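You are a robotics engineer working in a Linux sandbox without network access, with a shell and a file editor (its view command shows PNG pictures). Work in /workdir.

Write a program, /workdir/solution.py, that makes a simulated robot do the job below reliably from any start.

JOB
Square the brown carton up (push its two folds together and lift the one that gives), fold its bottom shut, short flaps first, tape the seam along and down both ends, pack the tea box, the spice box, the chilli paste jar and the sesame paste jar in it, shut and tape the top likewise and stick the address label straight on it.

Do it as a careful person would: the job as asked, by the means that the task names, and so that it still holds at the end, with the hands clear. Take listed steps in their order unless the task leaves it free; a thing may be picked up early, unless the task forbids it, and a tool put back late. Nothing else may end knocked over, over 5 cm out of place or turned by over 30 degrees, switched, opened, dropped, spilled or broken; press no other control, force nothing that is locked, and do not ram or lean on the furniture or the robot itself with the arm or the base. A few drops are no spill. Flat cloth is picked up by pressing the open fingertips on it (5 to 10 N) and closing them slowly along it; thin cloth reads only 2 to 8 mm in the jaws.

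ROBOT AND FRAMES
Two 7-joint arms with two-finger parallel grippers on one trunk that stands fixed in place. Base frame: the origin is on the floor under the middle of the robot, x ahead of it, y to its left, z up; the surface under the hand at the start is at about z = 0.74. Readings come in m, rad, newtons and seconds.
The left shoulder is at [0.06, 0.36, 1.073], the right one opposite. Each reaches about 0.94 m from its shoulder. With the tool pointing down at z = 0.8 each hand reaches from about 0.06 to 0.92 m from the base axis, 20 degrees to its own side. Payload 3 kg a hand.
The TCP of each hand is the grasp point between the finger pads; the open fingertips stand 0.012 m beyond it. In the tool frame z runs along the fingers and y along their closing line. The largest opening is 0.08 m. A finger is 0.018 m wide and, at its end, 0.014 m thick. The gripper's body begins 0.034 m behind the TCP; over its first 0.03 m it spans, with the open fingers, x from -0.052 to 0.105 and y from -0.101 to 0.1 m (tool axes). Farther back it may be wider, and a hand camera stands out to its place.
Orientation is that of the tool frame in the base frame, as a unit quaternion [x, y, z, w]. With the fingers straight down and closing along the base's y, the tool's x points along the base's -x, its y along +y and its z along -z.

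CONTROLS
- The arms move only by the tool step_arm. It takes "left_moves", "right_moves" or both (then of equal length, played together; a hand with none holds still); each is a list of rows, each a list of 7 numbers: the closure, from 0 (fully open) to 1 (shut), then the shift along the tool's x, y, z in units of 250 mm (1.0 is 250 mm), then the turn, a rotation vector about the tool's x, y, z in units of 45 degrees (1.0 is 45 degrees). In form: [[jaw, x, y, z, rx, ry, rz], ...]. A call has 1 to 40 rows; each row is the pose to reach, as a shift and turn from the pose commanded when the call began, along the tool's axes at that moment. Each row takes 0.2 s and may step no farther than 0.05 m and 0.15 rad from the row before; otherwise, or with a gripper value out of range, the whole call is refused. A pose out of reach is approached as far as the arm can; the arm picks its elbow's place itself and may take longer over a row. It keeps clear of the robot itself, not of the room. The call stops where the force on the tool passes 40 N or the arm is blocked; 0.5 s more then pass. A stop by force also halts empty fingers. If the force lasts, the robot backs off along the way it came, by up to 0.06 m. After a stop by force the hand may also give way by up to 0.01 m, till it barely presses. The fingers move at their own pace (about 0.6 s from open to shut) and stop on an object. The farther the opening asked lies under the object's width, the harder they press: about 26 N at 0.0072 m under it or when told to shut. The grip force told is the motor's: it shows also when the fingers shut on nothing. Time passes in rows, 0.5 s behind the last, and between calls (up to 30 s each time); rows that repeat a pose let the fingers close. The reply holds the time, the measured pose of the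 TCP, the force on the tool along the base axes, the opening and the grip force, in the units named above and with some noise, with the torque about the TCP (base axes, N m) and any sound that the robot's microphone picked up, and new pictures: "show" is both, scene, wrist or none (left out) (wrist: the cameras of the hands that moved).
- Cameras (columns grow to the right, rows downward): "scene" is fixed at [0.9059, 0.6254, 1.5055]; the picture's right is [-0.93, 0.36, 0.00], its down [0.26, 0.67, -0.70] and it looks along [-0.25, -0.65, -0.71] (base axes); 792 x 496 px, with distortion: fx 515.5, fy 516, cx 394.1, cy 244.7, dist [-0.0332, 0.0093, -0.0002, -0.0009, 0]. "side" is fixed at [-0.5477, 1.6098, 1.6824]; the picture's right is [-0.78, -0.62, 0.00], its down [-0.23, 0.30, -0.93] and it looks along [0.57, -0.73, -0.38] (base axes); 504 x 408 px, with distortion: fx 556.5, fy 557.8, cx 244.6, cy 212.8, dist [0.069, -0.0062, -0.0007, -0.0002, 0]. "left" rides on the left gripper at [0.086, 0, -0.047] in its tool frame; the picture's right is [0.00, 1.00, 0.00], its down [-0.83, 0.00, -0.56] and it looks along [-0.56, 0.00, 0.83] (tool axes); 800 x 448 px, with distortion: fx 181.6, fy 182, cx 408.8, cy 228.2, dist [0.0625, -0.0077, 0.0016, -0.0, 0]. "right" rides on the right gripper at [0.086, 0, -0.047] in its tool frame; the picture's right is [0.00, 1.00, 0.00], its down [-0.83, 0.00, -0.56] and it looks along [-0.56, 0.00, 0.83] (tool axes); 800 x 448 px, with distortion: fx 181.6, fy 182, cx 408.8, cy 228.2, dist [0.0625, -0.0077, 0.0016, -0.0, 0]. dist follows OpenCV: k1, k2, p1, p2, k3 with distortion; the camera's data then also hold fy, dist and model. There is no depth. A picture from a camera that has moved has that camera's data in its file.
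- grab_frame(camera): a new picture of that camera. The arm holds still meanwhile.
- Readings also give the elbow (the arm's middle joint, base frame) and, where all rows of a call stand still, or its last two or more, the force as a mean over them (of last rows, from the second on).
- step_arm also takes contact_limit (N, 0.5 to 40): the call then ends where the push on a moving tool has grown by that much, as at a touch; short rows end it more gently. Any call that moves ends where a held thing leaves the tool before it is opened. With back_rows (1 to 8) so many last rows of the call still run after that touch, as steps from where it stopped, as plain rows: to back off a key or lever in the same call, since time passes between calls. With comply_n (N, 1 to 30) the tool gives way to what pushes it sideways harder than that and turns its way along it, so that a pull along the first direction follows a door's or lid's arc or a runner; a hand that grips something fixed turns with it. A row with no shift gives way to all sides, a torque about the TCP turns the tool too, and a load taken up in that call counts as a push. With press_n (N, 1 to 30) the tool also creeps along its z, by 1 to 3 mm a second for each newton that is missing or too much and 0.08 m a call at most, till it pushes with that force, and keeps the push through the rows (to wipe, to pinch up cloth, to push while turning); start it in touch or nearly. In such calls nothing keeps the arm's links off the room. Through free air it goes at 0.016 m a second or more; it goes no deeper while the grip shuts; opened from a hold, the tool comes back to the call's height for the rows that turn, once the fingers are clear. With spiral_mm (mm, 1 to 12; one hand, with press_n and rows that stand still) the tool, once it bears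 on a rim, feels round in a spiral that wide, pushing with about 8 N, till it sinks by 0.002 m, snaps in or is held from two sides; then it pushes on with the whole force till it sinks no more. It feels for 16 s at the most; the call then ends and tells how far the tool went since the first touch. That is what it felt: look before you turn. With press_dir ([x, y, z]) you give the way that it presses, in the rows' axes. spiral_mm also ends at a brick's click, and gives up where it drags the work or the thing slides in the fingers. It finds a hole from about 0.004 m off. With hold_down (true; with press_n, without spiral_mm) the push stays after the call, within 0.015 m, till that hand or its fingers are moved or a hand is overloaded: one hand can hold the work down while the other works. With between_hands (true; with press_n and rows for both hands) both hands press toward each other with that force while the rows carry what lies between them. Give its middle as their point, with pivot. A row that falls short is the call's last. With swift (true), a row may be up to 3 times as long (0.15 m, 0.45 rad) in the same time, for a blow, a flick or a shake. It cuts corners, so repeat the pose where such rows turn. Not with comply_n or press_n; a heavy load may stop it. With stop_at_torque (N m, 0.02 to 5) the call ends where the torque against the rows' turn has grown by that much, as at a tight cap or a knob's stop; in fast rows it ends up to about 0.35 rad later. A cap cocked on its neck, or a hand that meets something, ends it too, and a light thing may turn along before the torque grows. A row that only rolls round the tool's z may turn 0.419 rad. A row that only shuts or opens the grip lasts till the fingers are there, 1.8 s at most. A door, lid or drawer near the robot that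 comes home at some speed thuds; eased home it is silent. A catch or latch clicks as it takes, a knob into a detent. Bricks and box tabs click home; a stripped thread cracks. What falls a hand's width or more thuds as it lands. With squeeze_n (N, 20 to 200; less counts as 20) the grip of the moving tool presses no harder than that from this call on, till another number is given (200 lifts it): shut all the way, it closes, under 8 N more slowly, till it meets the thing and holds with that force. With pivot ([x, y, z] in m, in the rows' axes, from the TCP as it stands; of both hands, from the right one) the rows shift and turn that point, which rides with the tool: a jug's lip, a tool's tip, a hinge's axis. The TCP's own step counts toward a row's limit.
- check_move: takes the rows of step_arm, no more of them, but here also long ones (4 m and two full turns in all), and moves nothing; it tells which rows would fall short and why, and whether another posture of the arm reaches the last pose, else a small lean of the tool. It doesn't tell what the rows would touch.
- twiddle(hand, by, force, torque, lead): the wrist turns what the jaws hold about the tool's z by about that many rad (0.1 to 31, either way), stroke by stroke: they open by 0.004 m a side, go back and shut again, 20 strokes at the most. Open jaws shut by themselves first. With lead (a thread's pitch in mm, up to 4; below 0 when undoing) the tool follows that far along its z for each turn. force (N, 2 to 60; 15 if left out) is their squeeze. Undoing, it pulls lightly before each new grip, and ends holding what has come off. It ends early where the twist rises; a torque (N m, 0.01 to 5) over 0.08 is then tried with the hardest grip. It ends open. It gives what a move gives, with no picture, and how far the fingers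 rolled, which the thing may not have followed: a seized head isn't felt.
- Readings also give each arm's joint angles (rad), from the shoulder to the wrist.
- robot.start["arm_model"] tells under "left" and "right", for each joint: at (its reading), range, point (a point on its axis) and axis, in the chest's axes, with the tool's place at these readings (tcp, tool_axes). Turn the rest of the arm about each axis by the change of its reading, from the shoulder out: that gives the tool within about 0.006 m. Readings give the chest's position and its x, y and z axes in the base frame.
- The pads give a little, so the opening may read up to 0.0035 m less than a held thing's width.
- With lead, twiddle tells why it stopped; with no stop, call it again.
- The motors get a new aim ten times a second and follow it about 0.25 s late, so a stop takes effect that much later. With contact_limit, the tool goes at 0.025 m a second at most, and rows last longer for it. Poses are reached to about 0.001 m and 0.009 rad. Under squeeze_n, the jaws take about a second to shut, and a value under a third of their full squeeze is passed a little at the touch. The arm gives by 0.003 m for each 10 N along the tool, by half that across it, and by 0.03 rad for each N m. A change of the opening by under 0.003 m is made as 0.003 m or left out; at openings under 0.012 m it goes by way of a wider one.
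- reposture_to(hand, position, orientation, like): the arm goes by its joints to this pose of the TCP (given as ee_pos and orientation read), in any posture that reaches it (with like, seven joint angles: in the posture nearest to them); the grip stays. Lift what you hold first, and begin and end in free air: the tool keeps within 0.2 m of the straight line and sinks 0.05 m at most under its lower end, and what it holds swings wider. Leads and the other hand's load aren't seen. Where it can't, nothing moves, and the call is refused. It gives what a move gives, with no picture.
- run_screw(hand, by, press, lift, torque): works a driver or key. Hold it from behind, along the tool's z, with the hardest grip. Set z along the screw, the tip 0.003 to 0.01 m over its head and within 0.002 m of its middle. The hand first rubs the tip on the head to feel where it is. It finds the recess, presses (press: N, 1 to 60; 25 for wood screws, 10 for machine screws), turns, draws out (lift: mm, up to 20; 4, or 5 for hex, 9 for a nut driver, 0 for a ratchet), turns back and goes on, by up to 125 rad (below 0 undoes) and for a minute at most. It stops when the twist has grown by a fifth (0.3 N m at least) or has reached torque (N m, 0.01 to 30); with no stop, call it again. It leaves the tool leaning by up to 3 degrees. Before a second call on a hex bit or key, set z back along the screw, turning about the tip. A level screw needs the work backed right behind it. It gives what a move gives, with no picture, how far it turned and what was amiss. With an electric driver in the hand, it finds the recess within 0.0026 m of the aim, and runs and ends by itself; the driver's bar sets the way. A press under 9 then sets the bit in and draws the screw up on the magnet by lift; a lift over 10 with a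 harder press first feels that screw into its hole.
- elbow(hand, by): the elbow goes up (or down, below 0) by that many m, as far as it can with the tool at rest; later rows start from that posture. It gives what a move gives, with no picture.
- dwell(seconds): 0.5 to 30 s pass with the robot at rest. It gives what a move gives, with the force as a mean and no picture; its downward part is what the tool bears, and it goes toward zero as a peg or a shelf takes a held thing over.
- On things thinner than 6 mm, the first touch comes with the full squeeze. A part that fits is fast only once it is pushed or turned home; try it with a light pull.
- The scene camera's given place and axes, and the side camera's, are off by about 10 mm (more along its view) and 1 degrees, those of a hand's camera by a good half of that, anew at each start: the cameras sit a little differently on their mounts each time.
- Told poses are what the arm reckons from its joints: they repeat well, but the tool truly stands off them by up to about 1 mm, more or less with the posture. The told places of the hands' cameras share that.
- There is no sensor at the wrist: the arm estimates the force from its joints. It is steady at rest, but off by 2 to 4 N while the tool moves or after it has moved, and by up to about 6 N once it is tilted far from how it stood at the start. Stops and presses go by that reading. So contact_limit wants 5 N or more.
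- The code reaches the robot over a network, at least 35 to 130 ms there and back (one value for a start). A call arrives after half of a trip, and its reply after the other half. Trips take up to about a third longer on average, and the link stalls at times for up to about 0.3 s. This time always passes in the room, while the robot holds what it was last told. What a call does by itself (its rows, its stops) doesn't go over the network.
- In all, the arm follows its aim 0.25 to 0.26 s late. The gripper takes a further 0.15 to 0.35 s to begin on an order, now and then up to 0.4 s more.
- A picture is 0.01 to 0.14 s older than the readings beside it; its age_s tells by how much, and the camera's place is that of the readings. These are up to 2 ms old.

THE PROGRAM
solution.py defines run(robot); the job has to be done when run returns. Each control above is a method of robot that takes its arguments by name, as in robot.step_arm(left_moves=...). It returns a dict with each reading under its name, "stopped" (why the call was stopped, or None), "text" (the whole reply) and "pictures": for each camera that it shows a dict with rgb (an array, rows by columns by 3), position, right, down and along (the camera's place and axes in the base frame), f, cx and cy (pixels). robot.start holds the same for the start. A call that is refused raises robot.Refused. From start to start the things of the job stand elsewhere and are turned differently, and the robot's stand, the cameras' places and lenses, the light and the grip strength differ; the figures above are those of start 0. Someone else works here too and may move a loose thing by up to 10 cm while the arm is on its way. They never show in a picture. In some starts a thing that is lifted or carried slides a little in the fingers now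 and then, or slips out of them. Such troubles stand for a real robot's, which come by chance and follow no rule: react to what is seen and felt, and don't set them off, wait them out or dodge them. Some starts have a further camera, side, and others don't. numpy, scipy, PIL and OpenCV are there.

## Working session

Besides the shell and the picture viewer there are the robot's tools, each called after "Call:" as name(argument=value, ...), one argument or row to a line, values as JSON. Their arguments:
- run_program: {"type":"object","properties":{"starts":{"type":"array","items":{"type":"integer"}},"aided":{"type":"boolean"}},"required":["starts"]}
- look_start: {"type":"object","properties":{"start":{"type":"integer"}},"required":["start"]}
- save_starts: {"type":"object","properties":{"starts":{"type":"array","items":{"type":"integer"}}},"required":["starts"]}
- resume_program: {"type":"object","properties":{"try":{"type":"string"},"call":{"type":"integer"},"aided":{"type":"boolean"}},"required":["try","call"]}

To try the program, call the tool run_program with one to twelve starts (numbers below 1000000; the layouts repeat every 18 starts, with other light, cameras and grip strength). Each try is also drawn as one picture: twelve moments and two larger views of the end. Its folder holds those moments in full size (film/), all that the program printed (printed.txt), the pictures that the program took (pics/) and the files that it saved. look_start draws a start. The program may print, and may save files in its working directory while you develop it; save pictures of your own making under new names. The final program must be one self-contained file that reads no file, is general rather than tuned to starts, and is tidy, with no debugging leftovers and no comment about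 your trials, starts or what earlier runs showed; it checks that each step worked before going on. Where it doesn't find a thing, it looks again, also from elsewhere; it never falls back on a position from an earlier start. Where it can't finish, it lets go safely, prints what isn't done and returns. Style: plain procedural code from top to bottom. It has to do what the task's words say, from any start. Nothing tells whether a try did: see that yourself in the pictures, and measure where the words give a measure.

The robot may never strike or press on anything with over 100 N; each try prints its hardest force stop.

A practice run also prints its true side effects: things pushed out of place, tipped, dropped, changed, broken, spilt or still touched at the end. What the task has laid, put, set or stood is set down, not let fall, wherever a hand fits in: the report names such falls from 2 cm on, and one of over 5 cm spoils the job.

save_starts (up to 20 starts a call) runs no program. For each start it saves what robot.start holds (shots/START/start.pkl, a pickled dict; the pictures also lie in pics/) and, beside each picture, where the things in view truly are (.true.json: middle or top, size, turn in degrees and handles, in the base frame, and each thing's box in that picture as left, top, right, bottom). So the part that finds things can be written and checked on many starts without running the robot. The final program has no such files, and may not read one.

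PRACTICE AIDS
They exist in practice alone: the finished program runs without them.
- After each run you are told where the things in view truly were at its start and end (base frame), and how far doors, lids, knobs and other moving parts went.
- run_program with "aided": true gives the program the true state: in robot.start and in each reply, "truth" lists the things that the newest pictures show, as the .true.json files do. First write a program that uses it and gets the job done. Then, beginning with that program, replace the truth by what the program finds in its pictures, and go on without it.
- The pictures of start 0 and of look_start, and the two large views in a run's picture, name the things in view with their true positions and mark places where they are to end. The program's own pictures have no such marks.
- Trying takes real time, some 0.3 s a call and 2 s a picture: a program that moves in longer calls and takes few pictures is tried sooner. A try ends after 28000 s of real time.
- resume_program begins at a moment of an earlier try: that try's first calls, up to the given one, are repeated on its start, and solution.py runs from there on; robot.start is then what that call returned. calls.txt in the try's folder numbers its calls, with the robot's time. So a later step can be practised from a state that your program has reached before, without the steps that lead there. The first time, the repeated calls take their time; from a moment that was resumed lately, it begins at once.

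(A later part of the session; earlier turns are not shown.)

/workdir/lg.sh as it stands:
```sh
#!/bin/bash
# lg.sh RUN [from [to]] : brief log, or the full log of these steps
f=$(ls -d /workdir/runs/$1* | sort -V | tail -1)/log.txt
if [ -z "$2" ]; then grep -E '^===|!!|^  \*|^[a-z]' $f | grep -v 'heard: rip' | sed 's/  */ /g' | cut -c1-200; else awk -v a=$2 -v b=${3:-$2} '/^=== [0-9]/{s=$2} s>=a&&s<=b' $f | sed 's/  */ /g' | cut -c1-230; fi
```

```bash
cd /workdir && cat src/e_steps.py | head -420
```

```text
# ---------------------------------------------------------------- looking round

def fingertips_on(point, normal, axes, jaw=1, gap=0):
    """The pose at which the fingertips stand gap off a surface with that outward normal."""
    gap += (0.054 - 0.04 * jaw) * abs(normal @ axes[:, 1]) + 0.0087 * abs(normal @ axes[:, 0])
    return point + gap * normal - 0.0123 * axes[:, 2], axes, jaw


def leaning(hand, yaw, lean):
    """Axes of a hand that reaches in from its own side with the fingers side by side and the camera outside."""
    return rot(Z, yaw) @ rot(X, -SIDE[hand] * lean) @ down(-90 * SIDE[hand])


def look_from_sides(around, height):
    views = look(**{hand: (vec(around[0] - 0.02, around[1] + 0.15 * SIDE[hand], height), leaning(hand, 0, 12), 0)
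                    for hand in HANDS})
    for hand in HANDS:
        relax(hand)
    return views


def look_for(name, find, around, height):
    """Looks at a place from both sides till find() answers, higher up each time."""
    for rise in (0, 0.05, 0.1):
        found = find(look_from_sides(around[:2] - vec(rise, 0), height + rise))
        if found is not None:
            return found
    raise RuntimeError(f'the {name} is not to be seen as it should be')


def survey():
    """Calibrates the cameras, finds all things, and picks the places to work at and to keep the goods."""
    move_both(lambda hand: at_height(aim(hand), max(1.04, aim(hand)[0][2])))
    views = []
    for rise in (0, 0.07):
        for x, y, z, lean, yaw in ((0.52, 0.23, 1.1, 0, 0), (0.66, 0.16, 1.04, 0, 85), (0.66, 0.19, 1.08, 0, 170),
                                   (0.6, 0.23, 1.04, 20, 90), (0.66, 0.22, 1.04, 0, 0)):
            views += look(**{hand: (vec(x - rise, side * y, z + rise), rot(X, -side * lean) @ down(-side * yaw), 0)
                             for hand, side in SIDE.items()})
        matches = match_features(views[-10:])
        calibrate(views[-10:], matches)
        balance(views)
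        points = calibrate(views[-10:], matches, find_flat(views[-10:], (0.62, -0.05), 0.35))
        for view in views:
            update_view(view)
        places = {name: find_good(views, name, (0.65, 0.1), 0.45) for name in GOODS}
        places.update({'carton': find_flat(views, (0.62, -0.05), 0.35), 'tape gun': find_gun(views, (0.65, -0.25), 0.45),
                       'label': find_label(views, (0.75, -0.25), 0.45)})
        missing = [name for name, pose in places.items() if pose is None]
        if not missing:
            break
    else:
        raise RuntimeError('not found: ' + ', '.join(missing))
    y = max(0.03, placed(np.vstack(GUN), places['tape gun'])[:, 1].max() + 0.4, places['label'][1] + 0.4)
    x = max(0.56, find_table_edge(views, y) + 0.137)
    state['spots'] = dict(crosswise=vec(x, y, 0), lengthwise=vec(x, y, -10), taping=vec(x, max(0.03, y - 0.15), 70 * (0.575 - x)))
    front = max(0.48, find_table_edge(views, y + 0.6) + 0.075)
    state['bays'] = [vec(front + dx, y + dy) for dy in (0.645, 0.54) for dx in (0.1, 0)]
    board = points[(abs(points - [0.95, 0, TABLE + 0.17]) < [0.35, 0.3, 0.08]).all(1)]
    state['board'] = np.median(board[:, 0] - 0.36 * (board[:, 2] - TABLE)) if len(board) > 20 else np.inf
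    state['places'] = places


# ---------------------------------------------------------------- handling the goods

def jaw_for(width):
    return max(0.0, 1 - width / 0.08)


def clearance(name, grasp):
    """How far the hand stays from the other goods and from the leaflet's board at this grasp."""
    position, axes, jaw = grasp
    half = 0.04 * (1 - jaw)
    hand = [(x, side * (half + y), z) for side in (1, -1) for x in (-0.009, 0.009)
            for y, z in ((0, 0.012), (0.014, 0.012), (0, -0.015), (0.02, -0.015))]
    hand += [(x, y, z) for x in (-0.03, 0.03) for y in np.linspace(-0.1, 0.1, 9) for z in (-0.04, -0.11)]
    hand += [(x, y, z) for y in (-0.02, 0.02) for x, z in ((-0.053, -0.045), (0.095, -0.05), (0.115, -0.07))]
    points = position + np.array(hand) @ axes.T
    gaps = [state['board'] + 0.36 * (points[:, 2] - TABLE) - points[:, 0] - 0.01]
    for other in GOODS.keys() - {name}:
        pose, size = state['places'][other], vec(*GOODS[other][:3]) / 2
        local = abs((points - placed(Z * size[2], pose)) @ rot(Z, pose[2]))
        if size[0] == size[1]:
            local[:, 0], local[:, 1] = np.hypot(local[:, 0], local[:, 1]), 0
        gaps.append((local - size).max(1))
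    return np.min(gaps)


def choose_grasp(name, depth, across_only):
    """The left hand's best grasp, and the good's yaw relative to the hand's."""
    length, width, height = GOODS[name][:3]
    pose, options = state['places'][name], []
    position = placed(Z * (height - depth), pose)
    for turn in range(0, 360, 10 if length == width else 180 if across_only else 90):
        span = length if turn % 180 == 90 else width
        for tilt in (0, 10, -10, 18, -18, 25, -25, 32, -32):
            grasp = position, down(pose[2] + turn) @ rot(Y, tilt), jaw_for(span + 0.018)
            if stretch('left', position + Z * 0.1, grasp[1]) > 0.702 or abs(twist('left', *grasp[:2])) > 145:
                continue
            travel = np.degrees(Rotation.from_matrix(aim('left')[1].T @ grasp[1]).magnitude())
            cost = abs(tilt) + travel / 12 + 600 * (span - width) - 6000 * min(0.012, clearance(name, grasp))
            options.append((cost, grasp, turn))
    if not options:
        raise RuntimeError(f'the {name} is out of reach')
    return min(options, key=lambda option: option[0])[1:]


def seek_good(name):
    """Finds a good that isn't where it was, looking from farther off."""
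    around = state['places'][name]
    for back, yaw in ((0.05, 0), (0.12, -60), (0.12, 50)):
        spot = vec(*around[:2], 1.06) - rot(Z, bearing('left', around)) @ X * max(back, np.hypot(*around[:2] - [0.06, 0.36]) - 0.7)
        pose = find_good(look(left=(spot, down(yaw), 0)), name, around, 0.3)
        if pose is not None:
            return pose
    raise RuntimeError(f'the {name} is not to be found')


def carry(path, **options):
    """Moves the left hand with what it holds. Tells whether that is still in the fingers."""
    width = opening('left')
    return not try_move(left=path, **options) and opening('left') > width - 0.008


def pick_good(name, depth, across_only):
    """Takes a good with the left hand, after a close look, and lifts it. Returns the grasp and the good's turn in it."""
    for _ in range(6):
        grasp, _ = choose_grasp(name, depth, across_only)
        move(left=route('left', at_height(grasp, max(aim('left')[0][2] - 0.1, TABLE + 0.15))))
        pose = find_good(look(left=at_height(shifted(grasp, 0, 0), TABLE + 0.125)), name, state['places'][name], 0.03)
        if pose is None:
            state['places'][name] = seek_good(name)
            continue
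        state['places'][name] = pose
        grasp, turn = choose_grasp(name, depth, across_only)
        move(left=route('left', at_height(grasp, TABLE + 0.11)))
        if not try_move(left=grasp, speed=0.06):
            try_move(left=shifted(grasp, 0, 1), hold=3, squeeze_n=20)
        span = GOODS[name][0 if turn % 180 == 90 else 1]
        if abs(opening('left') - span) < 0.007 and carry(shifted(grasp, Z * 0.1, 1), speed=0.1):
            return grasp, turn
        move(left=[(None, None, grasp[2])] * 4 + [at_height(grasp, TABLE + 0.17)])
    raise RuntimeError(f'the {name} does not stay in the fingers')


def set_down(name, pose):
    """Lowers the held good till it stands, lets go and lifts the hand away. Tells whether it was still held."""
    held = carry(shifted(pose, Z * 0.015), speed=0.08)
    if held:
        try_move(left=pose, speed=0.025, contact_limit=7)
    jaw = jaw_for(opening('left') + 0.009)
    move(left=[(None, None, jaw)] * 3 + [shifted(aim('left'), Z * 0.1, jaw)], speed=0.15)
    return held


def clear_goods():
    """Stands the goods aside, out of the way of the arms."""
    waiting = list(GOODS)
    for bay in state['bays']:
        name = max(waiting, key=lambda name: clearance(name, choose_grasp(name, 0.016, False)[0]))
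        waiting.remove(name)
        for _ in range(3):
            grasp, turn = pick_good(name, 0.016, False)
            yaw = state['places'][name][2] + turn
            wide = turn % 180 == 90 and 'box' in name
            goal = min((0, 180) if wide else (-90, 90), key=lambda angle: abs(wrap(angle - yaw)) + 90 * (angle > 0))
            pose = vec(*bay, grasp[0][2]), rot(Z, goal - yaw) @ grasp[1], 1
            if carry(route('left', shifted(pose, Z * 0.1))):
                set_down(name, pose)
                state['places'][name] = vec(*bay, 90)
                break
            state['places'][name] = vec(*aim('left')[0][:2], 0)
            state['places'][name] = seek_good(name)
        else:
            raise RuntimeError(f'the {name} could not be stood aside')


# ---------------------------------------------------------------- opening the carton

def look_at_flat():
    around = state['places']['carton']
    state['places']['carton'] = look_for('flat carton', lambda views: find_flat(views, around, 0.15), around, TABLE + 0.26)
    return state['places']['carton']


def slide_flat():
    """Slides the flat carton to the working place under the fingertips of both hands."""
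    goal = state['spots']['crosswise'] - Y * 0.075
    for _ in range(6):
        pose = look_at_flat()
        if np.linalg.norm((pose - goal)[:2]) < 0.015 and abs(pose[2]) < 5:
            return
        turn = np.clip(pose[2], -90, 90)
        start = np.clip(pose[2], -45, 45)

        def touch(hand, share, height):
            yaw = start - turn * share
            return fingertips_on(placed((0, 0.11 * SIDE[hand], height), (*(pose + (goal - pose) * share)[:2], yaw)),
                                 Z, leaning(hand, yaw, 3), 0.5)

        move_both(lambda hand: touch(hand, 0, 0.035))
        move_both(lambda hand: touch(hand, 0, 0.006), speed=0.04)
        move_both(lambda hand: [touch(hand, share, 0.006) for share in np.linspace(0, 1, 12)] + [touch(hand, 1, 0.006), touch(hand, 1, 0.04)],
                  speed=0.12, turn=0.5)
    raise RuntimeError('the flat carton does not follow the fingers')


def square_up():
    """Pushes the two folds together, lifts the right one over and past upright, and lets it spring back square."""
    flat = state['places']['carton']
    tube, peak = vec(*placed(Y * 0.075, flat)[:2], flat[2], 2), 136
    for _ in range(4):
        def edge_at(hand, y, z, lean):
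            axes = leaning(hand, tube[2], lean)
            return placed((0, y, z), tube) - axes @ vec(-0.0087, 0, 0.0123), axes, 0

        def push(hand, angle, slack=0):
            if hand == 'left':
                y = np.interp(angle, (12, 40, 83, 90, 105, 120, 136, 150), (0.098, 0.102, 0.107, 0.116, 0.137, 0.165, 0.25, 0.28))
                return edge_at(hand, y + slack, np.interp(angle, (30, 90), (0.003, 0.012)), np.interp(angle, (30, 80), (8, 30)))
            radius = slack + np.interp(angle, (12, 40, 90, 120), (0.143, 0.145, 0.146, 0.148))
            return edge_at(hand, -0.105 - radius * cos(angle), 0.0035 + radius * sin(angle),
                           np.interp(angle, (0, 40, 90, 136), (22, 28, 25, 10)))

        start = tube[3] if tube[3] > 10 else 2
        move_both(lambda hand: [at_height(push(hand, start, 0.02), aim(hand)[0][2] - 0.05), shifted(push(hand, start, 0.02), Z * 0.03)])
        move_both(lambda hand: push(hand, start, 0.017), speed=0.05)
        move_both(lambda hand: push(hand, start), speed=0.02)
        move_both(lambda hand: [push(hand, angle) for angle in np.linspace(start, peak, 34)], speed=0.1, hold=6)
        move(right=[push('right', angle, 0.012) for angle in np.linspace(peak - 6, 66, 10)], speed=0.1)
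        move_both(lambda hand: at_height(aim(hand), TABLE + 0.22))
        around = tube
        tube = look_for('opened carton', lambda views: find_tube(views, around), around, TABLE + 0.3)
        if tube[3] > 73:
            state['tube'] = tube
            return
        peak += 5 * (tube[3] > 55)
    raise RuntimeError('the carton does not stay square')


def between_hands(hand, middle, yaw, roll, half, jaw, droop=0):
    """A level hand's pose with its fingertips flat on a wall, half off the middle; roll turns it about the line of push."""
    outward = rot(Z, yaw) @ Y * SIDE[hand]
    axes = rot(Z, yaw) @ rot(Y, roll) @ rot(X, -90 * SIDE[hand]) @ down() @ rot(Y, -droop * sin(roll))
    return fingertips_on(middle + outward * half, outward, axes, jaw)


def turn_hands_down():
    for hand in HANDS:
        reposture(hand, (aim(hand)[0] + vec(0, 0.05 * SIDE[hand], 0.03), leaning(hand, 0, 12), 0))


def stand_up():
    """Takes the lying carton between the hands and stands it bottom up."""
    tube = state['tube']
    start, end = placed((0, -0.106 * cos(tube[3]), 0.108), tube), placed((0.03, 0, 0.127), state['spots']['crosswise'])

    def grip(hand, middle, share, half=0.105):
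        return between_hands(hand, middle, tube[2] * (1 - share), 90 * share, half, 0.45, 5)

    move_both(lambda hand: grip(hand, start + Z * 0.14, 0, 0.15))
    move_both(lambda hand: grip(hand, start, 0, 0.135), speed=0.12)
    move_both(lambda hand: grip(hand, start, 0), speed=0.04, hold=2)
    move_both(lambda hand: [grip(hand, start + Z * 0.085, 0), grip(hand, end + Z * 0.05, 1)], speed=0.1, turn=0.5)
    move_both(lambda hand: grip(hand, end, 1), speed=0.05)
    move_both(lambda hand: [grip(hand, end, 1, 0.112), grip(hand, end, 1, 0.14), grip(hand, end + Z * 0.18, 1, 0.15)], speed=0.15)
    turn_hands_down()
    state['carton'] = dict(pose=state['spots']['crosswise'], lengthwise=False, middle=0.126, flaps=dict.fromkeys(FLAPS, 0))


# ---------------------------------------------------------------- flaps

def look_at_carton():
    carton = state['carton']
    around = carton['pose']
    look_for('carton', find_carton, around, TABLE + carton['middle'] + 0.25)
    if np.linalg.norm((carton['pose'] - around)[:2]) > 0.04:
        look_for('carton', find_carton, carton['pose'], TABLE + carton['middle'] + 0.25)
    return carton


def on_carton(x, y, z):
    """A point given from the middle of the standing carton's shut upper face."""
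    return placed((x, y, state['carton']['middle'] + 0.0527 + z), state['carton']['pose'])


def on_flap(flap, angle, radius, axes, jaw=1, gap=0, inside=False):
    """The pose at which the fingertips touch a flap that is bent inward by angle."""
    distance, height = hinge(flap)
    outward = rot(Z, state['carton']['pose'][2]) @ FLAPS[flap]
    point = placed(Z * height, state['carton']['pose']) + outward * (distance - radius * sin(angle)) + Z * radius * cos(angle)
    return fingertips_on(point, (outward * cos(angle) + Z * sin(angle)) * (-1 if inside else 1), axes, jaw, gap + 0.0017)


def lift_hands():
    move_both(lambda hand: at_height(aim(hand), max(aim(hand)[0][2], on_carton(0, 0, 0.11)[2])))


def fold_short_flaps(peak):
    """Folds both short flaps in at once, past flat, so that they stay more than half shut."""
    carton = look_at_carton()

    def push(hand, angle, gap=0, beyond=0):
        axes = rot(Z, carton['pose'][2]) @ rot(X, -SIDE[hand] * np.interp(angle, (90, 125), (42, 32))) @ down()
        return on_flap(hand, angle, beyond + np.interp(angle, (60, 135), (0.05, 0.032)), axes, gap=gap)

    start = min(carton['flaps'][hand] for hand in HANDS)
    move_both(lambda hand: push(hand, start, 0.03, 0.05))
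    move_both(lambda hand: [push(hand, start, 0.02)] + [push(hand, angle) for angle in np.linspace(start, peak, 12)], speed=0.07, hold=8)
    move_both(lambda hand: [push(hand, angle, 0.003) for angle in np.linspace(peak, 35, 7)], speed=0.1)
    lift_hands()
    carton['flaps'].update(dict.fromkeys(HANDS, peak / 2))


def spread_flaps():
    """Bends the left and right flaps out to make room for the hand. Bent farther, they would not stay shut later."""
    carton = look_at_carton()

    def push(hand, angle, gap=0, radius=0.06):
        return on_flap(hand, angle, radius, leaning(hand, carton['pose'][2], 12), gap=gap, inside=True)

    start = max(carton['flaps'][hand] for hand in HANDS)
    move_both(lambda hand: push(hand, start, 0.015, 0.1))
    move_both(lambda hand: [push(hand, start, 0.015)] + [push(hand, angle) for angle in np.linspace(start, -103, 12)], speed=0.08, hold=5)
    move_both(lambda hand: [push(hand, angle, 0.003) for angle in np.linspace(-103, -35, 7)], speed=0.1)
    lift_hands()
    carton['flaps'].update(dict.fromkeys(HANDS, -54))


def gather_flaps(flaps, peak):
    """Sweeps two facing flaps, which are spread, up and inward to the peak angle."""
    carton = look_at_carton()
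    yaw = carton['pose'][2] - 90 * ('far' in flaps)

    def push(hand, angle, gap=0, beyond=0):
        flap = flaps[HANDS.index(hand)]
        lean = np.interp(angle, (-60, 60), (-18, 12) if flap == 'far' else (15, 30))
        return on_flap(flap, angle, beyond + np.interp(angle, (20, 100), (0.06, 0.043)), leaning(hand, yaw, lean), gap=gap)

    start = min(carton['flaps'][flap] for flap in flaps) - 16
    move_both(lambda hand: route(hand, at_height(push(hand, start, 0, 0.025), on_carton(0, 0, 0.12)[2])))
    move_both(lambda hand: [push(hand, start, 0, 0.025)] + [push(hand, angle) for angle in np.linspace(start, peak, 18)], speed=0.06, hold=8)
    move_both(lambda hand: [push(hand, angle, 0.003) for angle in np.linspace(peak, peak / 2 - 25, 6)], speed=0.1)
    lift_hands()
    carton['flaps'].update(dict.fromkeys(flaps, 0.68 * peak - 16))


def turn_carton(spot):
    """Gives the carton a quarter turn on the table by one of its upright long flaps."""
    carton = look_at_carton()
    flap, way = ('right', -1) if carton['lengthwise'] else ('near', 1)
    start, goal = carton['pose'], state['spots'][spot] + Z * 90 * way
    (distance, height), angle = hinge(flap), carton['flaps'][flap]
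    point = FLAPS[flap] * (distance - 0.055 * sin(angle)) + Z * (height + 0.055 * cos(angle))
    axes = rot(np.cross(FLAPS[flap], Z), angle) @ down(135 - 45 * way)

    def pinch(share, rise, jaw):
        pose = start + (goal - start) * share
        return placed(point + Z * rise, pose), rot(Z, pose[2]) @ axes, jaw

    move(left=shifted(aim('left'), Y * 0.13), right=pinch(0, 0.06, 0.5))
    move(right=pinch(0, 0, 0.5), speed=0.1)
    move(right=pinch(0, 0, 1), hold=4, squeeze_n=200)
    move(right=[pinch(share, 0.001, 1) for share in np.linspace(0, 1, 20)])
    move(right=[pinch(1, 0, 0.5)] * 4 + [pinch(1, 0.06, 0.5)], speed=0.15)
    order = ['far', 'left', 'near', 'right']
    carton.update(pose=state['spots'][spot], lengthwise=not carton['lengthwise'],
                  flaps={order[(index + way) % 4]: carton['flaps'][name] for index, name in enumerate(order)})


def fold_long_flaps():
    """Holds both short flaps flat with the left hand and folds the long flaps over them, the right one first.

    A long flap is started by its top edge, pressing down, as a push from the side would slide the carton away.
    """
    carton = look_at_carton()
    yaw = carton['pose'][2]

    def push(hand, angle, gap=0, beyond=0):
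        lean = np.interp(angle, (5, 45), (35, 55))
        radius = beyond + np.interp(angle, (carton['flaps'][hand], 14, 35, 90), (0.075, 0.072, 0.07, 0.045))
        return on_flap(hand, angle, radius, leaning(hand, yaw, lean), jaw=0, gap=gap - 0.0087 * max(0, cos(angle + lean)))

    def sweep(hand):
        return [push(hand, angle) for angle in np.linspace(carton['flaps'][hand], 95, 18)]

    def ready(hand, beyond=0):
        return push(hand, carton['flaps'][hand], 0.025, beyond)

    press = fingertips_on(on_carton(0.033 * sin(carton['skew']), 0.033, -0.007), Z, leaning('left', yaw, 3), 0)
    move(left=shifted(press, Z * 0.1), right=ready('right', 0.04))
    move(left=press, right=ready('right'), speed=0.06)
    move(right=sweep('right'), speed=0.05, hold=2)
    move(left=[shifted(press, Z * 0.11), shifted(press, Z * 0.11 + Y * 0.05), ready('left', 0.04), ready('left')], speed=0.12)
    move(left=sweep('left'), speed=0.05, hold=10)
    move_both(lambda hand: [on_flap(hand, angle, 0.045, leaning(hand, yaw, 55), 0, 0.003) for angle in range(80, 20, -10)], speed=0.1)
    lift_hands()
    carton['flaps'].update(left=47, right=47, far=85, near=85)


def turn_over():
    """Takes the carton between the hands by its long walls and turns it end over end onto its taped bottom."""
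    carton = look_at_carton()
    goal = state['spots']['lengthwise']
    start, end = placed(Z * 0.118, carton['pose']), placed(Z * 0.0625, goal)

    def grip(hand, middle, share, half=0.0745):
        yaw = carton['pose'][2] + (goal[2] - carton['pose'][2]) * share
        return between_hands(hand, middle, yaw, 180 * share - 90, half, 0.2, 6)

    move_both(lambda hand: grip(hand, start + Z * 0.12, 0, 0.11))
    move_both(lambda hand: grip(hand, start, 0, 0.095), speed=0.08)
    move_both(lambda hand: grip(hand, start, 0), speed=0.03, hold=2)
    move_both(lambda hand: [grip(hand, start + Z * 0.06, 0), grip(hand, start + Z * 0.06, 0.5), grip(hand, end + Z * 0.08, 1)], speed=0.1, turn=0.6)
    move_both(lambda hand: grip(hand, end, 1), speed=0.05)
    move_both(lambda hand: [grip(hand, end, 1, 0.082), grip(hand, end, 1, 0.1), grip(hand, end + Z * 0.2, 1, 0.12)], speed=0.15)
    turn_hands_down()
    carton.update(pose=goal, middle=0.0527, flaps=dict.fromkeys(FLAPS, 0))
```

```bash
cd /workdir && cat src/e_steps.py | tail -n +421
```

```text
def pack_goods():
    """Stands the goods in the carton, a box and a jar on each short flap of its bottom."""
    slots = {'chilli paste jar': (0.042, -0.036), 'sesame paste jar': (-0.042, -0.036),
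             'tea box': (-0.041, 0.033), 'spice box': (0.041, 0.033)}
    for name, slot in slots.items():
        height = GOODS[name][2]
        depth = min(0.012, height - 0.063)
        carton = look_at_carton()
        grasp, turn = pick_good(name, depth, True)
        yaw = carton['pose'][2] - 90
        pose = placed((slot[0] + slot[1] * sin(carton['skew']), slot[1], 0.008 + height - depth), carton['pose']), rot(Z, yaw - state['places'][name][2] - turn) @ grasp[1], 1
        move(left=[at_height(aim('left'), pose[0][2] + 0.14), *route('left', shifted(pose, Z * 0.14))])
        set_down(name, pose)
        state['places'][name] = vec(*pose[0][:2], yaw)


# ---------------------------------------------------------------- taping

ROLLER = vec(0.1415, -0.051, 0.029)


def gun_grasp(pose):
    """The hand leans back so that the handle's end rests under the camera and the gun cannot swivel."""
    return placed((-0.05, -0.017, 0.029), pose), down(pose[2]) @ rot(Y, -15), 1


def pick_gun():
    for _ in range(5):
        around = state['places']['tape gun']
        pose = find_gun(look(right=(placed((-0.075, -0.017, 0.17), around), down(around[2]), 0)), around, 0.13)
        if pose is None:
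            pose = find_gun(look(right=(vec(around[0] - 0.12, around[1] + 0.1, 1.08), down(), 0)), around, 0.3)
        if pose is None:
            break
        state['places']['tape gun'] = pose
        if np.linalg.norm((pose - around)[:2]) > 0.03:
            continue
        grasp = gun_grasp(pose)
        move(right=shifted(grasp, Z * 0.05, 0.4))
        if not try_move(right=shifted(grasp, 0, 0.4), speed=0.05):
            try_move(right=grasp, hold=4, squeeze_n=200)
            if abs(opening('right') - 0.022) < 0.005 and not try_move(right=shifted(grasp, Z * 0.15), speed=0.08):
                return
        move(right=[(None, None, 0.3)] * 4 + [shifted(grasp, Z * 0.15, 0.3)])
    raise RuntimeError('the tape gun could not be taken')


def roller_at(x, z, pitch):
    """The right hand's pose that brings the roller to that point over the seam, the gun pointing down by pitch."""
    offset, turn = state['held']
    axes = rot(Z, state['carton']['pose'][2]) @ rot(Y, pitch) @ rot(X, 90) @ turn.T
    return on_carton(x, 0, z) - axes @ (offset + turn @ ROLLER), axes, 1


def inspect_gun():
    """Holds the gun over the carton and sees with the left camera how it sits in the right hand."""
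    move(left=(on_carton(0.02, 0.2, 0.26), leaning('left', 0, 40), 0),
         right=[at_height(aim('right'), on_carton(0, 0, 0.2)[2]), shifted(roller_at(0.05, 0.1, 80), -Y * 0.15), roller_at(0.06, 0.09, 85)])
    views = look(left=aim('left'))
    views += look(left=(on_carton(-0.11, 0.11, 0.26), rot(Z, -25) @ rot(Y, -40) @ down(), 0))
    position, axes = measured('right')
    offset, turn = state['held']

    def held(values):
        return vec(values[0], 0, values[1]) + rot(Y, values[2]) @ offset, rot(Y, values[2]) @ turn

    def shape(values):
        return [position + (held(values)[0] + part @ held(values)[1].T) @ axes.T for part in GUN]

    values, share = fit(views, shape, 'reddish yellowish', np.zeros(3), (0.005, 0.005, 5), (14, 8, 4, 3))
    print('gun in hand', np.round(values * [1000, 1000, 1], 1), round(share, 2))
    state['held'] = held(values)
    return share > 0.4


def return_gun():
    offset, turn = state['held']
    home = state['places']['tape gun']
    axes = rot(Z, home[2]) @ turn.T
    pose = placed(Z * 0, home) - axes @ offset, axes, 1
    move(right=[at_height(pose, on_carton(0, 0, 0.15)[2]), shifted(pose, Z * 0.05)], speed=0.18)
    move(right=shifted(pose, Z * 0.001), speed=0.04)
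    move(right=[(None, None, 0.4)] * 4 + [shifted(pose, Z * 0.05, 0.4)], speed=0.08)
    move(right=at_height(aim('right'), on_carton(0, 0, 0.12)[2]))


def tape_seam():
    """Rolls the tape up the far end, along the seam and down the near end, while the left hand holds the carton."""
    carton = look_at_carton()
    yaw = carton['pose'][2]
    pick_gun()
    position, axes, _ = gun_grasp((0, 0, 0))
    state['held'] = axes.T @ (Z * TABLE - position), axes.T
    inspect_gun()

    def corner(end, angle, pitch):
        return roller_at(end * (0.1025 + 0.014 * cos(angle)), 0.015 * sin(angle) - 0.0057, pitch)

    on_seam = fingertips_on(on_carton(-0.07, 0, -0.006), Z, rot(Z, yaw) @ rot(Y, -3) @ down(), 0.35)
    move(left=shifted(on_seam, Z * 0.08), right=roller_at(0.135, 0.04, 90))
    move(left=on_seam, right=roller_at(0.13, -0.055, 95), speed=0.06)
    move(right=roller_at(0.1165, -0.055, 95), speed=0.02, hold=1)
    move(right=[corner(1, angle, 95) for angle in (0, 30, 60, 90)] + [roller_at(0.035, 0.0093, 95)], speed=0.03)
    axes = rot(Z, yaw) @ rot(X, -55) @ down()
    astride = on_carton(0, 0.055, -0.005) - axes @ vec(0, -0.03, 0.0123), axes, 0.25
    move(left=[shifted(on_seam, Z * 0.07), shifted(on_seam, vec(0, 0.16, 0.07)), shifted(astride, vec(0, 0.05, 0.07)), shifted(astride, Z * 0.04)])
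    move(left=astride, speed=0.04)
    move(right=corner(-1, 90, 70), speed=0.04)
    move(right=[corner(-1, angle, 31 + angle * 0.43) for angle in range(80, -1, -10)], speed=0.1)
    move(right=roller_at(-0.1165, -0.055, 31), speed=0.03)
    move(right=[roller_at(-0.1165, -0.055, pitch) for pitch in range(35, 61, 5)], speed=0.1, hold=1)
    move(right=[roller_at(-0.14, -0.055, 60), roller_at(-0.14, 0.06, 50)], speed=0.12)
    move(left=[shifted(astride, Z * 0.03), shifted(astride, vec(0, 0.08, 0.12))])
    move(right=shifted(roller_at(0, 0.1, 40), -Y * 0.15))
    return_gun()
    carton['flaps'] = dict.fromkeys(FLAPS, 90)


# ---------------------------------------------------------------- the job

STEPS = [
    ('find the things', survey),
    ('stand the goods aside', clear_goods),
    ('bring the carton to the working place', slide_flat),
    ('square the carton up', square_up),
    ('stand the carton bottom up', stand_up),
    ("fold the bottom's short flaps", lambda: fold_short_flaps(118)),
    ('turn the carton lengthwise', lambda: turn_carton('taping')),
    ("fold the bottom's long flaps", fold_long_flaps),
    ('tape the bottom', tape_seam),
    ('turn the carton over', turn_over),
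    ('turn the carton crosswise', lambda: turn_carton('crosswise')),
    ("spread the top's short flaps", spread_flaps),
    ('turn the carton lengthwise', lambda: turn_carton('taping')),
    ("spread the top's long flaps", spread_flaps),
    ('pack the goods', pack_goods),
    ("fold the top's short flaps", lambda: gather_flaps(('far', 'near'), 106)),
    ("raise the top's long flaps", lambda: gather_flaps(HANDS, 2)),
    ("fold the top's long flaps", fold_long_flaps),
    ('tape the top', tape_seam),
    ('look', look_at_carton),
]
```

Call:
resume_program(
  try="036_start27",
  call=113,
  aided=true,
)

```text
start 27: the program ran to its end; ended at 448 s after 59 calls; force stops 0; side effects: none; picture: runs/037_start27/film.png
truly, at the start (base frame, m): brown carton middle [0.627, 0.03, 0.742], turned -71.0 degrees; tea box middle [0.671, 0.327, 0.777], turned -81.0 degrees; brown carton inside top [0.585, 0.015, 0.818], turned -71.0 degrees; spice box middle [0.637, 0.213, 0.775], turned 142.0 degrees; chilli paste jar middle [0.866, 0.182, 0.777], turned -15.0 degrees; sesame paste jar middle [0.759, 0.247, 0.773], turned 84.0 degrees; address label middle [0.916, -0.255, 0.815], turned -91.0 degrees; brown carton back bottom flap middle [0.592, -0.141, 0.751], turned to 0.0 degrees (shut 90.0, open 0.0); brown carton back wall middle [0.676, -0.112, 0.751], turned to 178.0 degrees (shut 90.0, open 0.0); brown carton front bottom flap middle [0.543, 0.001, 0.742], turned to 0.0 degrees (shut 90.0, open 0.0); brown carton left bottom flap middle [0.537, 0.03, 0.748], turned to 0.0 degrees (shut 90.0, open 0.0); red tape gun middle [0.709, -0.31, 0.769], turned 17.0 degrees; brown carton left wall middle [0.617, 0.058, 0.748], turned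 to 2.0 degrees (shut 90.0, open 0.0); brown carton back top flap middle [0.76, -0.083, 0.751], turned to 0.0 degrees (shut 90.0, open 0.0); brown carton front top flap middle [0.711, 0.059, 0.742], turned to 0.0 degrees (shut 90.0, open 0.0); brown carton left top flap middle [0.698, 0.086, 0.748], turned to 0.0 degrees (shut 90.0, open 0.0)
truly, at the end (base frame, m): brown carton middle [0.575, -0.492, 0.832], turned -167.0 degrees; tea box middle [0.666, 0.809, 0.777], turned -90.0 degrees; brown carton inside top [0.567, -0.428, 0.771], turned -167.0 degrees; spice box middle [0.566, 0.81, 0.775], turned 90.0 degrees; chilli paste jar middle [0.665, -0.01, 0.777], turned -48.0 degrees; sesame paste jar middle [0.526, -0.186, 0.773], turned 63.0 degrees; address label middle [0.916, -0.255, 0.815], turned -91.0 degrees; brown carton back top flap middle [0.524, -0.302, 0.859], turned to -54.1 degrees (shut 90.0, open 0.0); brown carton right top flap middle [0.415, -0.436, 0.868], turned to -53.0 degrees (shut 90.0, open 0.0); brown carton front top flap middle [0.57, -0.504, 0.912], turned to -49.5 degrees (shut 90.0, open 0.0); brown carton left top flap middle [0.681, -0.373, 0.894], turned to -52.7 degrees (shut 90.0, open 0.0); brown carton back wall middle [0.541, -0.346, 0.796], turned to 91.9 degrees (shut 90.0, open 0.0); brown carton right wall middle [0.454, -0.443, 0.803], turned to 88.1 degrees (shut 90.0, open 0.0); brown carton left wall middle [0.662, -0.395, 0.824], turned to 88.1 degrees (shut 90.0, open 0.0); brown carton right bottom flap middle [0.498, -0.443, 0.762], turned to 89.8 degrees (shut 90.0, open 0.0); brown carton back bottom flap middle [0.556, -0.393, 0.756], turned to 90.2 degrees (shut 90.0, open 0.0)
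truly, parts that move: brown carton back bottom flap turns from 90 (shut) to 0 (open) degrees: 0 at the start, 0 to 90.3 on the way, 90.2 at the end; brown carton back wall turns from 90 (shut) to 0 (open) degrees: 178 at the start, 45 to 178 on the way, 91.9 at the end; brown carton front bottom flap turns from 90 (shut) to 0 (open) degrees: 0 at the start, 0 to 90.4 on the way, 90.2 at the end; brown carton left bottom flap turns from 90 (shut) to 0 (open) degrees: 0 at the start, 0 to 112.5 on the way, 89.8 at the end; brown carton left wall turns from 90 (shut) to 0 (open) degrees: 2 at the start, 2 to 135 on the way, 88.1 at the end; brown carton back top flap turns from 90 (shut) to 0 (open) degrees: 0 at the start, -100.3 to 1.6 on the way, -54.1 at the end; brown carton front top flap turns from 90 (shut) to 0 (open) degrees: 0 at the start, -100.6 to 2.1 on the way, -49.5 at the end; brown carton left top flap turns from 90 (shut) to 0 (open) degrees: 0 at the start, -101.1 to 0 on the way, -52.7 at the end
```

```bash
cd /workdir && ./lg.sh 037 9 19; cat src/b_cam.py | sed -n 1,70p
```

```text
=== 9 turn the carton over t=298.4
[114] l:615,180,1117 F1,-2,-0 w80 r:615,-120,1116 F-0,0,2 w80 |C631,-44,866 y-3 t90 I635,32,911 w88 b:90/90/90/90 t:1/1/./.
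[115] reposture_to l:614,180,1117 F1,-3,0 w80 
 * carton {'pose': array([ 0.637, 0.032, -3.213]), 'lengthwise': True, 'middle': 0.126, 'flaps': {'left': np.float64(80.94652438008504), 'right': np.float64(83.141922716986), 'far': np.float64(77.95411873025337), 'near': np.float6
[116] l:644,156,980 F-3,-4,-0 w63 r:631,-91,979 F-1,3,-1 w64 
[117] l:643,140,859 F-3,-5,0 w63 r:632,-75,859 F-1,2,3 w64 
[118] l:643,124,860 e1,5,0 F-2,2,1 w64 r:633,-59,859 e1,-3,-0 F-3,-6,2 w64 
[119] l:647,179,903 e1,5,-0 F-2,4,-1 w63 r:622,-2,902 e1,-4,-1 F-2,-8,-0 w64 
[120] l:645,254,884 e1,4,0 F-3,4,-1 w64 r:614,74,884 e0,-3,-0 F-2,-7,0 w64 
[121] l:645,255,804 e1,5,0 F-1,3,1 w64 r:614,74,803 e1,-3,-1 F-3,-6,2 w64 
[122] l:652,295,1004 F-3,-6,-0 w63 r:606,33,1004 F-1,2,1 w64 
[123] reposture_to l:652,345,1034 e0,50,30 F-0,-2,0 w63 
[124] reposture_to r:606,-18,1033 e0,-50,29 F-2,1,1 w64 
=== 10 turn the carton crosswise t=332.7
[125] l:609,313,1042 F1,-3,-1 w80 r:609,13,1042 F-1,-0,1 w80 |C618,88,792 y170 t90 w88 b:90/90/90/. t:1/1/0/-0
 * carton {'pose': array([ 0.629, 0.163, -10.19 ]), 'lengthwise': True, 'middle': 0.0527, 'flaps': {'left': np.float64(0.2574779931202884), 'right': np.float64(-1.5612207103266955), 'far': np.float64(-0.242902913426082), 'near': n
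[126] l:609,443,1043 F-0,-2,0 w80 r:616,87,958 F0,0,2 w40 
[127] r:615,87,899 F1,1,1 w40 
[128] r:615,87,898 F0,1,1 w3 
[129] r:551,164,899 F-1,0,0 w3 
[130] r:551,164,959 F-0,1,1 w40 
=== 11 spread the top's short flaps t=347.3
[131] l:610,314,1043 F0,-2,-0 w80 r:610,14,1042 F-1,2,0 w80 |C552,162,792 y90 t90 w88 b:90/./90/90 t:-1/1/0/-0
 * carton {'pose': array([0.628, 0.164, 0.718]), 'lengthwise': False, 'middle': 0.0527, 'flaps': {'left': np.float64(0.08986220848363935), 'right': np.float64(-3.6480540426932455), 'far': np.float64(-0.5249024377270632), 'near': n
[132] l:626,248,952 F1,-3,-1 w26 r:628,81,952 F-2,1,3 w0 
[133] l:625,332,841 F0,-4,3 w0 r:630,-3,842 F-2,2,4 w0 
[134] l:625,297,908 F3,-2,-1 w0 r:629,32,908 F1,2,0 w0 
[135] l:626,297,955 F1,-3,-2 w0 r:630,31,956 F-0,1,0 w0 
=== 12 turn the carton lengthwise t=359.3
[136] l:607,314,1044 F1,-1,-0 w80 r:607,14,1044 F-1,1,0 w80 |C551,163,792 y89 t90 I628,163,748 w88 b:././90/90 t:-1/1/-54/-54
 * carton {'pose': array([0.628, 0.164, 1.688]), 'lengthwise': False, 'middle': 0.0527, 'flaps': {'left': np.float64(-52.084120874459096), 'right': np.float64(-54.04487636429774), 'far': np.float64(0.28068971139855703), 'near': np
[137] l:608,442,1043 e1,-2,-0 F1,-2,-0 w80 r:550,160,958 e0,-2,-1 F-1,2,1 w40 
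[138] r:550,162,898 F-0,1,1 w40 
[139] r:550,162,898 F-1,2,1 w3 
[140] r:624,-47,899 F-2,2,-0 w3 
[141] r:624,-48,958 F0,1,-1 w40 
=== 13 spread the top's long flaps t=373.9
[142] l:610,180,1042 F0,-2,0 w80 r:609,-120,1043 F-0,2,-1 w80 |C624,-47,792 y176 t90 I629,30,748 w88 b:90/90/./. t:-1/1/-53/-53
 * carton {'pose': array([ 0.626, 0.03 , -3.181]), 'lengthwise': True, 'middle': 0.0527, 'flaps': {'left': np.float64(-0.4769746869274344), 'right': np.float64(-3.297926043387152), 'far': np.float64(-52.621140073238394), 'near': n
[143] l:630,84,956 F1,-2,0 w48 r:623,-25,955 F-1,1,-0 w0 
[144] l:635,168,846 e1,1,2 F-0,-3,4 w0 r:619,-108,846 e-0,0,2 F1,3,5 w0 
[145] l:632,133,912 F1,-2,-1 w0 r:620,-74,912 F-1,-1,-1 w0 
[146] l:632,132,956 F1,-2,0 w0 r:620,-74,955 F-0,1,1 w0 
=== 14 pack the goods t=387.4
[147] l:606,180,1043 F0,-3,0 w80 r:607,-121,1042 F-1,2,1 w80 |C624,-49,792 y177 t90 I628,28,748 w88 b:90/90/./. t:-53/-53/-53/-53
 * carton {'pose': array([ 0.626, 0.027, -3.109]), 'lengthwise': True, 'middle': 0.0527, 'flaps': {'left': np.float64(-53.40585885501484), 'right': np.float64(-53.8700992985095), 'far': np.float64(-52.52419032748017), 'near': np.f
[148] l:667,704,943 F2,-3,2 w72 |C624,-49,792 y177 t90 I628,28,748 w88 b:90/././90 t:-53/-53/-53/-53
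[149] l:668,704,865 F1,-1,0 w80 |C624,-49,792 y177 t90 I628,28,748 w88 b:90/././90 t:-53/-53/-53/-53
 * good chilli paste jar 668,703 -60.1 (54 81) true 667,703,777 y-45 t0 
[150] l:668,704,850 F1,-1,1 w72 |C624,-49,792 y177 t90 I628,28,748 w88 b:90/././90 t:-53/-53/-53/-53
[151] l:667,704,804 F1,-2,1 w72 |C624,-49,792 y177 t90 I628,28,748 w88 b:90/././90 t:-53/-53/-53/-53
[152] l:667,704,804 F2,-2,0 w53 |C624,-49,792 y177 t90 I628,28,748 w88 b:90/././90 t:-53/-53/-53/-53
[153] l:668,703,902 F2,-1,-2 w53 |C624,-49,792 y177 t90 I628,28,748 w88 b:90/././90 t:-53/-53/-53/-53
[154] l:666,-11,951 F2,-1,-2 w53 |C551,-224,792 y156 t90 I582,-153,748 w88 b:./90/90/. t:-53/-52/-53/-53
[155] l:666,-10,825 F2,-2,-0 w53 |C545,-238,793 y156 t90 I576,-168,748 w88 b:90/90/90/90 t:./-78/-53/.
[156] l:666,-11,810 F1,1,-1 w53 |C544,-241,794 y156 t91 I575,-171,748 w88 b:90/90/90/90 t:./-90/-53/.
[157] l:667,-10,910 F1,-2,0 w62 |C544,-242,792 y156 t90 I575,-171,748 w88 b:./90/90/. t:-53/-53/-53/-53
[158] l:606,177,1042 F0,-2,-1 w80 r:606,-122,1042 F-0,2,0 w80 |C544,-242,792 y156 t90 I575,-171,748 w88 b:./90/90/. t:-53/-53/-53/-53
 * carton {'pose': array([ 0.573, -0.17 , -23.663]), 'lengthwise': True, 'middle': 0.0527, 'flaps': {'left': np.float64(-55.83402420731388), 'right': np.float64(15.638933690687466), 'far': np.float64(-54.9601918638824), 'near': np
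[159] l:552,-21,1043 F1,-2,0 w80 r:550,-321,1043 e-2,-1,0 F0,2,1 w80 |C544,-242,792 y156 t90 I575,-171,748 w88 b:90/90/./. t:-53/-53/-53/-53
 * carton {'pose': array([ 0.574, -0.17 , -23.167]), 'lengthwise': True, 'middle': 0.0527, 'flaps': {'left': np.float64(-52.61475819386093), 'right': np.float64(-2.9372763689363914), 'far': np.float64(-53.78461068550561), 'near': 
[160] l:567,704,942 F1,-2,0 w69 |C544,-242,792 y156 t90 I575,-171,748 w88 b:90/./90/. t:-53/-53/-53/-53
[161] l:566,704,865 F2,-2,1 w80 |C544,-242,792 y156 t90 I575,-171,748 w88 b:90/./90/. t:-53/-53/-53/-53
 * good sesame paste jar 567,703 -34.4 (60 74) true 566,704,773 y82 t0 
[162] l:567,702,850 F2,-3,-1 w69 |C544,-242,792 y156 t90 I575,-171,748 w88 b:90/./90/. t:-53/-53/-53/-53
[163] l:567,704,803 F1,-2,0 w69 |C544,-242,792 y156 t90 I575,-171,748 w88 b:90/./90/. t:-53/-53/-53/-53
[164] l:567,703,803 F2,-2,-0 w50 |C544,-242,792 y156 t90 I575,-171,748 w88 b:90/./90/. t:-53/-53/-53/-53
[165] l:567,702,902 F1,-1,-1 w50 |C544,-242,792 y156 t90 I575,-171,748 w88 b:90/./90/. t:-53/-53/-53/-53
[166] l:525,-187,949 e4,0,-2 F1,-1,-2 w50 |C605,-413,792 y-157 t90 I574,-343,748 w88 b:./90/90/. t:-53/-52/-53/-53
[167] l:525,-188,824 e4,-0,-2 F-0,-2,-2 w50 |C572,-435,876 y-167 t128 I565,-403,793 w88 b:./90/90/. t:-52/-61/-53/-53
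[168] l:525,-187,809 e4,0,-2 F2,-1,-0 w50 |C569,-426,885 y-167 t135 I564,-404,799 w88 b:./90/90/. t:-52/-60/-53/-53
[169] l:525,-188,909 e4,-0,-2 F2,-0,-0 w59 |C575,-492,832 y-167 t103 I567,-428,771 w88 b:./90/90/. t:-50/-54/-53/-53
[170] l:558,-20,1041 e4,0,-2 F0,-3,-0 w80 r:554,-320,1043 F-1,2,1 w80 |C575,-492,832 y-167 t103 I567,-428,771 w88 b:./90/90/. t:-50/-54/-53/-53
 * carton None 574,-170 y-23.2 sk-1.3 -53/-3/-54/-56 (9 0) true 567,-428,771 y-167 t 88 b:./90/90/. t:-50/-54/-53/-53
[171] l:503,-21,1093 F1,-3,1 w80 r:503,-321,1093 F0,1,0 w80 |C575,-492,832 y-167 t103 I567,-428,771 w88 b:./90/./90 t:-50/-54/-53/-53
 * carton None 574,-170 y-23.2 sk-1.3 -53/-3/-54/-56 (11 -0) true 567,-428,771 y-167 t 88 b:./90/./90 t:-50/-54/-53/-53
[172] l:453,-21,1143 F1,-3,-0 w80 r:453,-320,1142 F-2,1,0 w80 |C575,-492,832 y-167 t103 I567,-428,771 w88 b:./90/./90 t:-50/-54/-53/-53
 * carton None 574,-170 y-23.2 sk-1.3 -53/-3/-54/-56 (8 -0) true 567,-428,771 y-167 t 88 b:./90/./90 t:-50/-54/-53/-53
=== FAILED look_for:643 < look_at_carton:891 < pack_goods:1043 < run:1231 RuntimeError: the carton is not to be seen as it should be


# ---------------------------------------------------------------- hand cameras

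def block(low, high):
    """The eight corners of an axis-parallel block."""
    return np.array([[x, y, z] for x in (low[0], high[0]) for y in (low[1], high[1]) for z in (low[2], high[2])])


def drum(x, y, radius, low, high):
    """Points on the two rims of an upright cylinder."""
    return np.array([[x + radius * cos(a), y + radius * sin(a), z] for a in range(0, 360, 15) for z in (low, high)])


def hand_solids(hand):
    """Generous convex solids around the fingers, the gripper's body, the camera and the wrist."""
    position, axes = measured(hand)
    half = opening(hand) / 2
    finger = np.vstack([block((-0.012, half - 0.003, 0.015), (0.012, half + 0.018, -0.01)),
                        block((-0.014, half - 0.003, -0.025), (0.014, half + 0.03, -0.04))])
    solids = [finger, finger * [1, -1, 1], block((-0.055, -0.105, -0.036), (0.034, 0.105, -0.13)),
              block((0.1, -0.03, -0.05), (0.12, 0.03, -0.12)), drum(0, 0, 0.06, -0.11, -0.28)]
    return [position + solid @ axes.T for solid in solids]


def camera(view):
    """Place and axes (right, down, along) of a view, corrected for how the camera sits on its mount."""
    error = state['mount'][view['hand']]
    return view['place'] + view['axes'] @ error[:3], view['axes'] @ Rotation.from_rotvec(error[3:]).as_matrix()


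def project(view, points):
    local = (points - view['camera'][0]) @ view['camera'][1]
    return local[..., :2] / np.maximum(local[..., 2:], 0.004) * view['focal'] + view['centre']


def draw(view, solids):
    """Mask of the pixels that the convex solids cover."""
    mask = np.zeros(view['rgb'].shape[:2], np.uint8)
    for solid in solids:
        if ((solid - view['camera'][0]) @ view['camera'][1][:, 2]).min() > 0.004:
            cv2.fillConvexPoly(mask, cv2.convexHull(np.int32(project(view, solid) * 16)), 1, shift=4)
    return mask > 0


def update_view(view):
    view['camera'] = camera(view)
    view['clear'] = view['covered'] & ~draw(view, view['hands'])


def take_views(hands):
    """The undistorted pictures of these hands' cameras from the last reply, with the own and an empty other hand masked."""
    views = []
    for hand in hands:
        picture = state['reply']['pictures'][hand]
        lens = np.array([[picture['f'], 0, picture['cx']], [0, picture.get('fy', picture['f']), picture['cy']], [0, 0, 1]])
        size = picture['rgb'].shape[1::-1]
        u, v = cv2.initUndistortRectifyMap(lens, vec(*picture.get('dist', [0] * 5)), None, lens, size, cv2.CV_32FC1)
        axes = Rotation.from_matrix(np.column_stack([picture[key] for key in ('right', 'down', 'along')])).as_matrix()
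        views.append(dict(hand=hand, place=vec(*picture['position']), axes=axes, focal=np.diag(lens)[:2],
                          centre=lens[:2, 2], rgb=cv2.remap(np.ascontiguousarray(picture['rgb']), u, v, cv2.INTER_CUBIC),
                          covered=(u > 1) & (v > 2) & (u < size[0] - 2) & (v < size[1] - 2),
                          hands=[solid for each in HANDS if each == hand or aim(each)[2] < 1 for solid in hand_solids(each)]))
        update_view(views[-1])
    return views


def look(**poses):
    """Moves the named hands to these poses and returns their views."""
    move(**{hand: route(hand, pose) for hand, pose in poses.items()}, hold=1, show='wrist')
```

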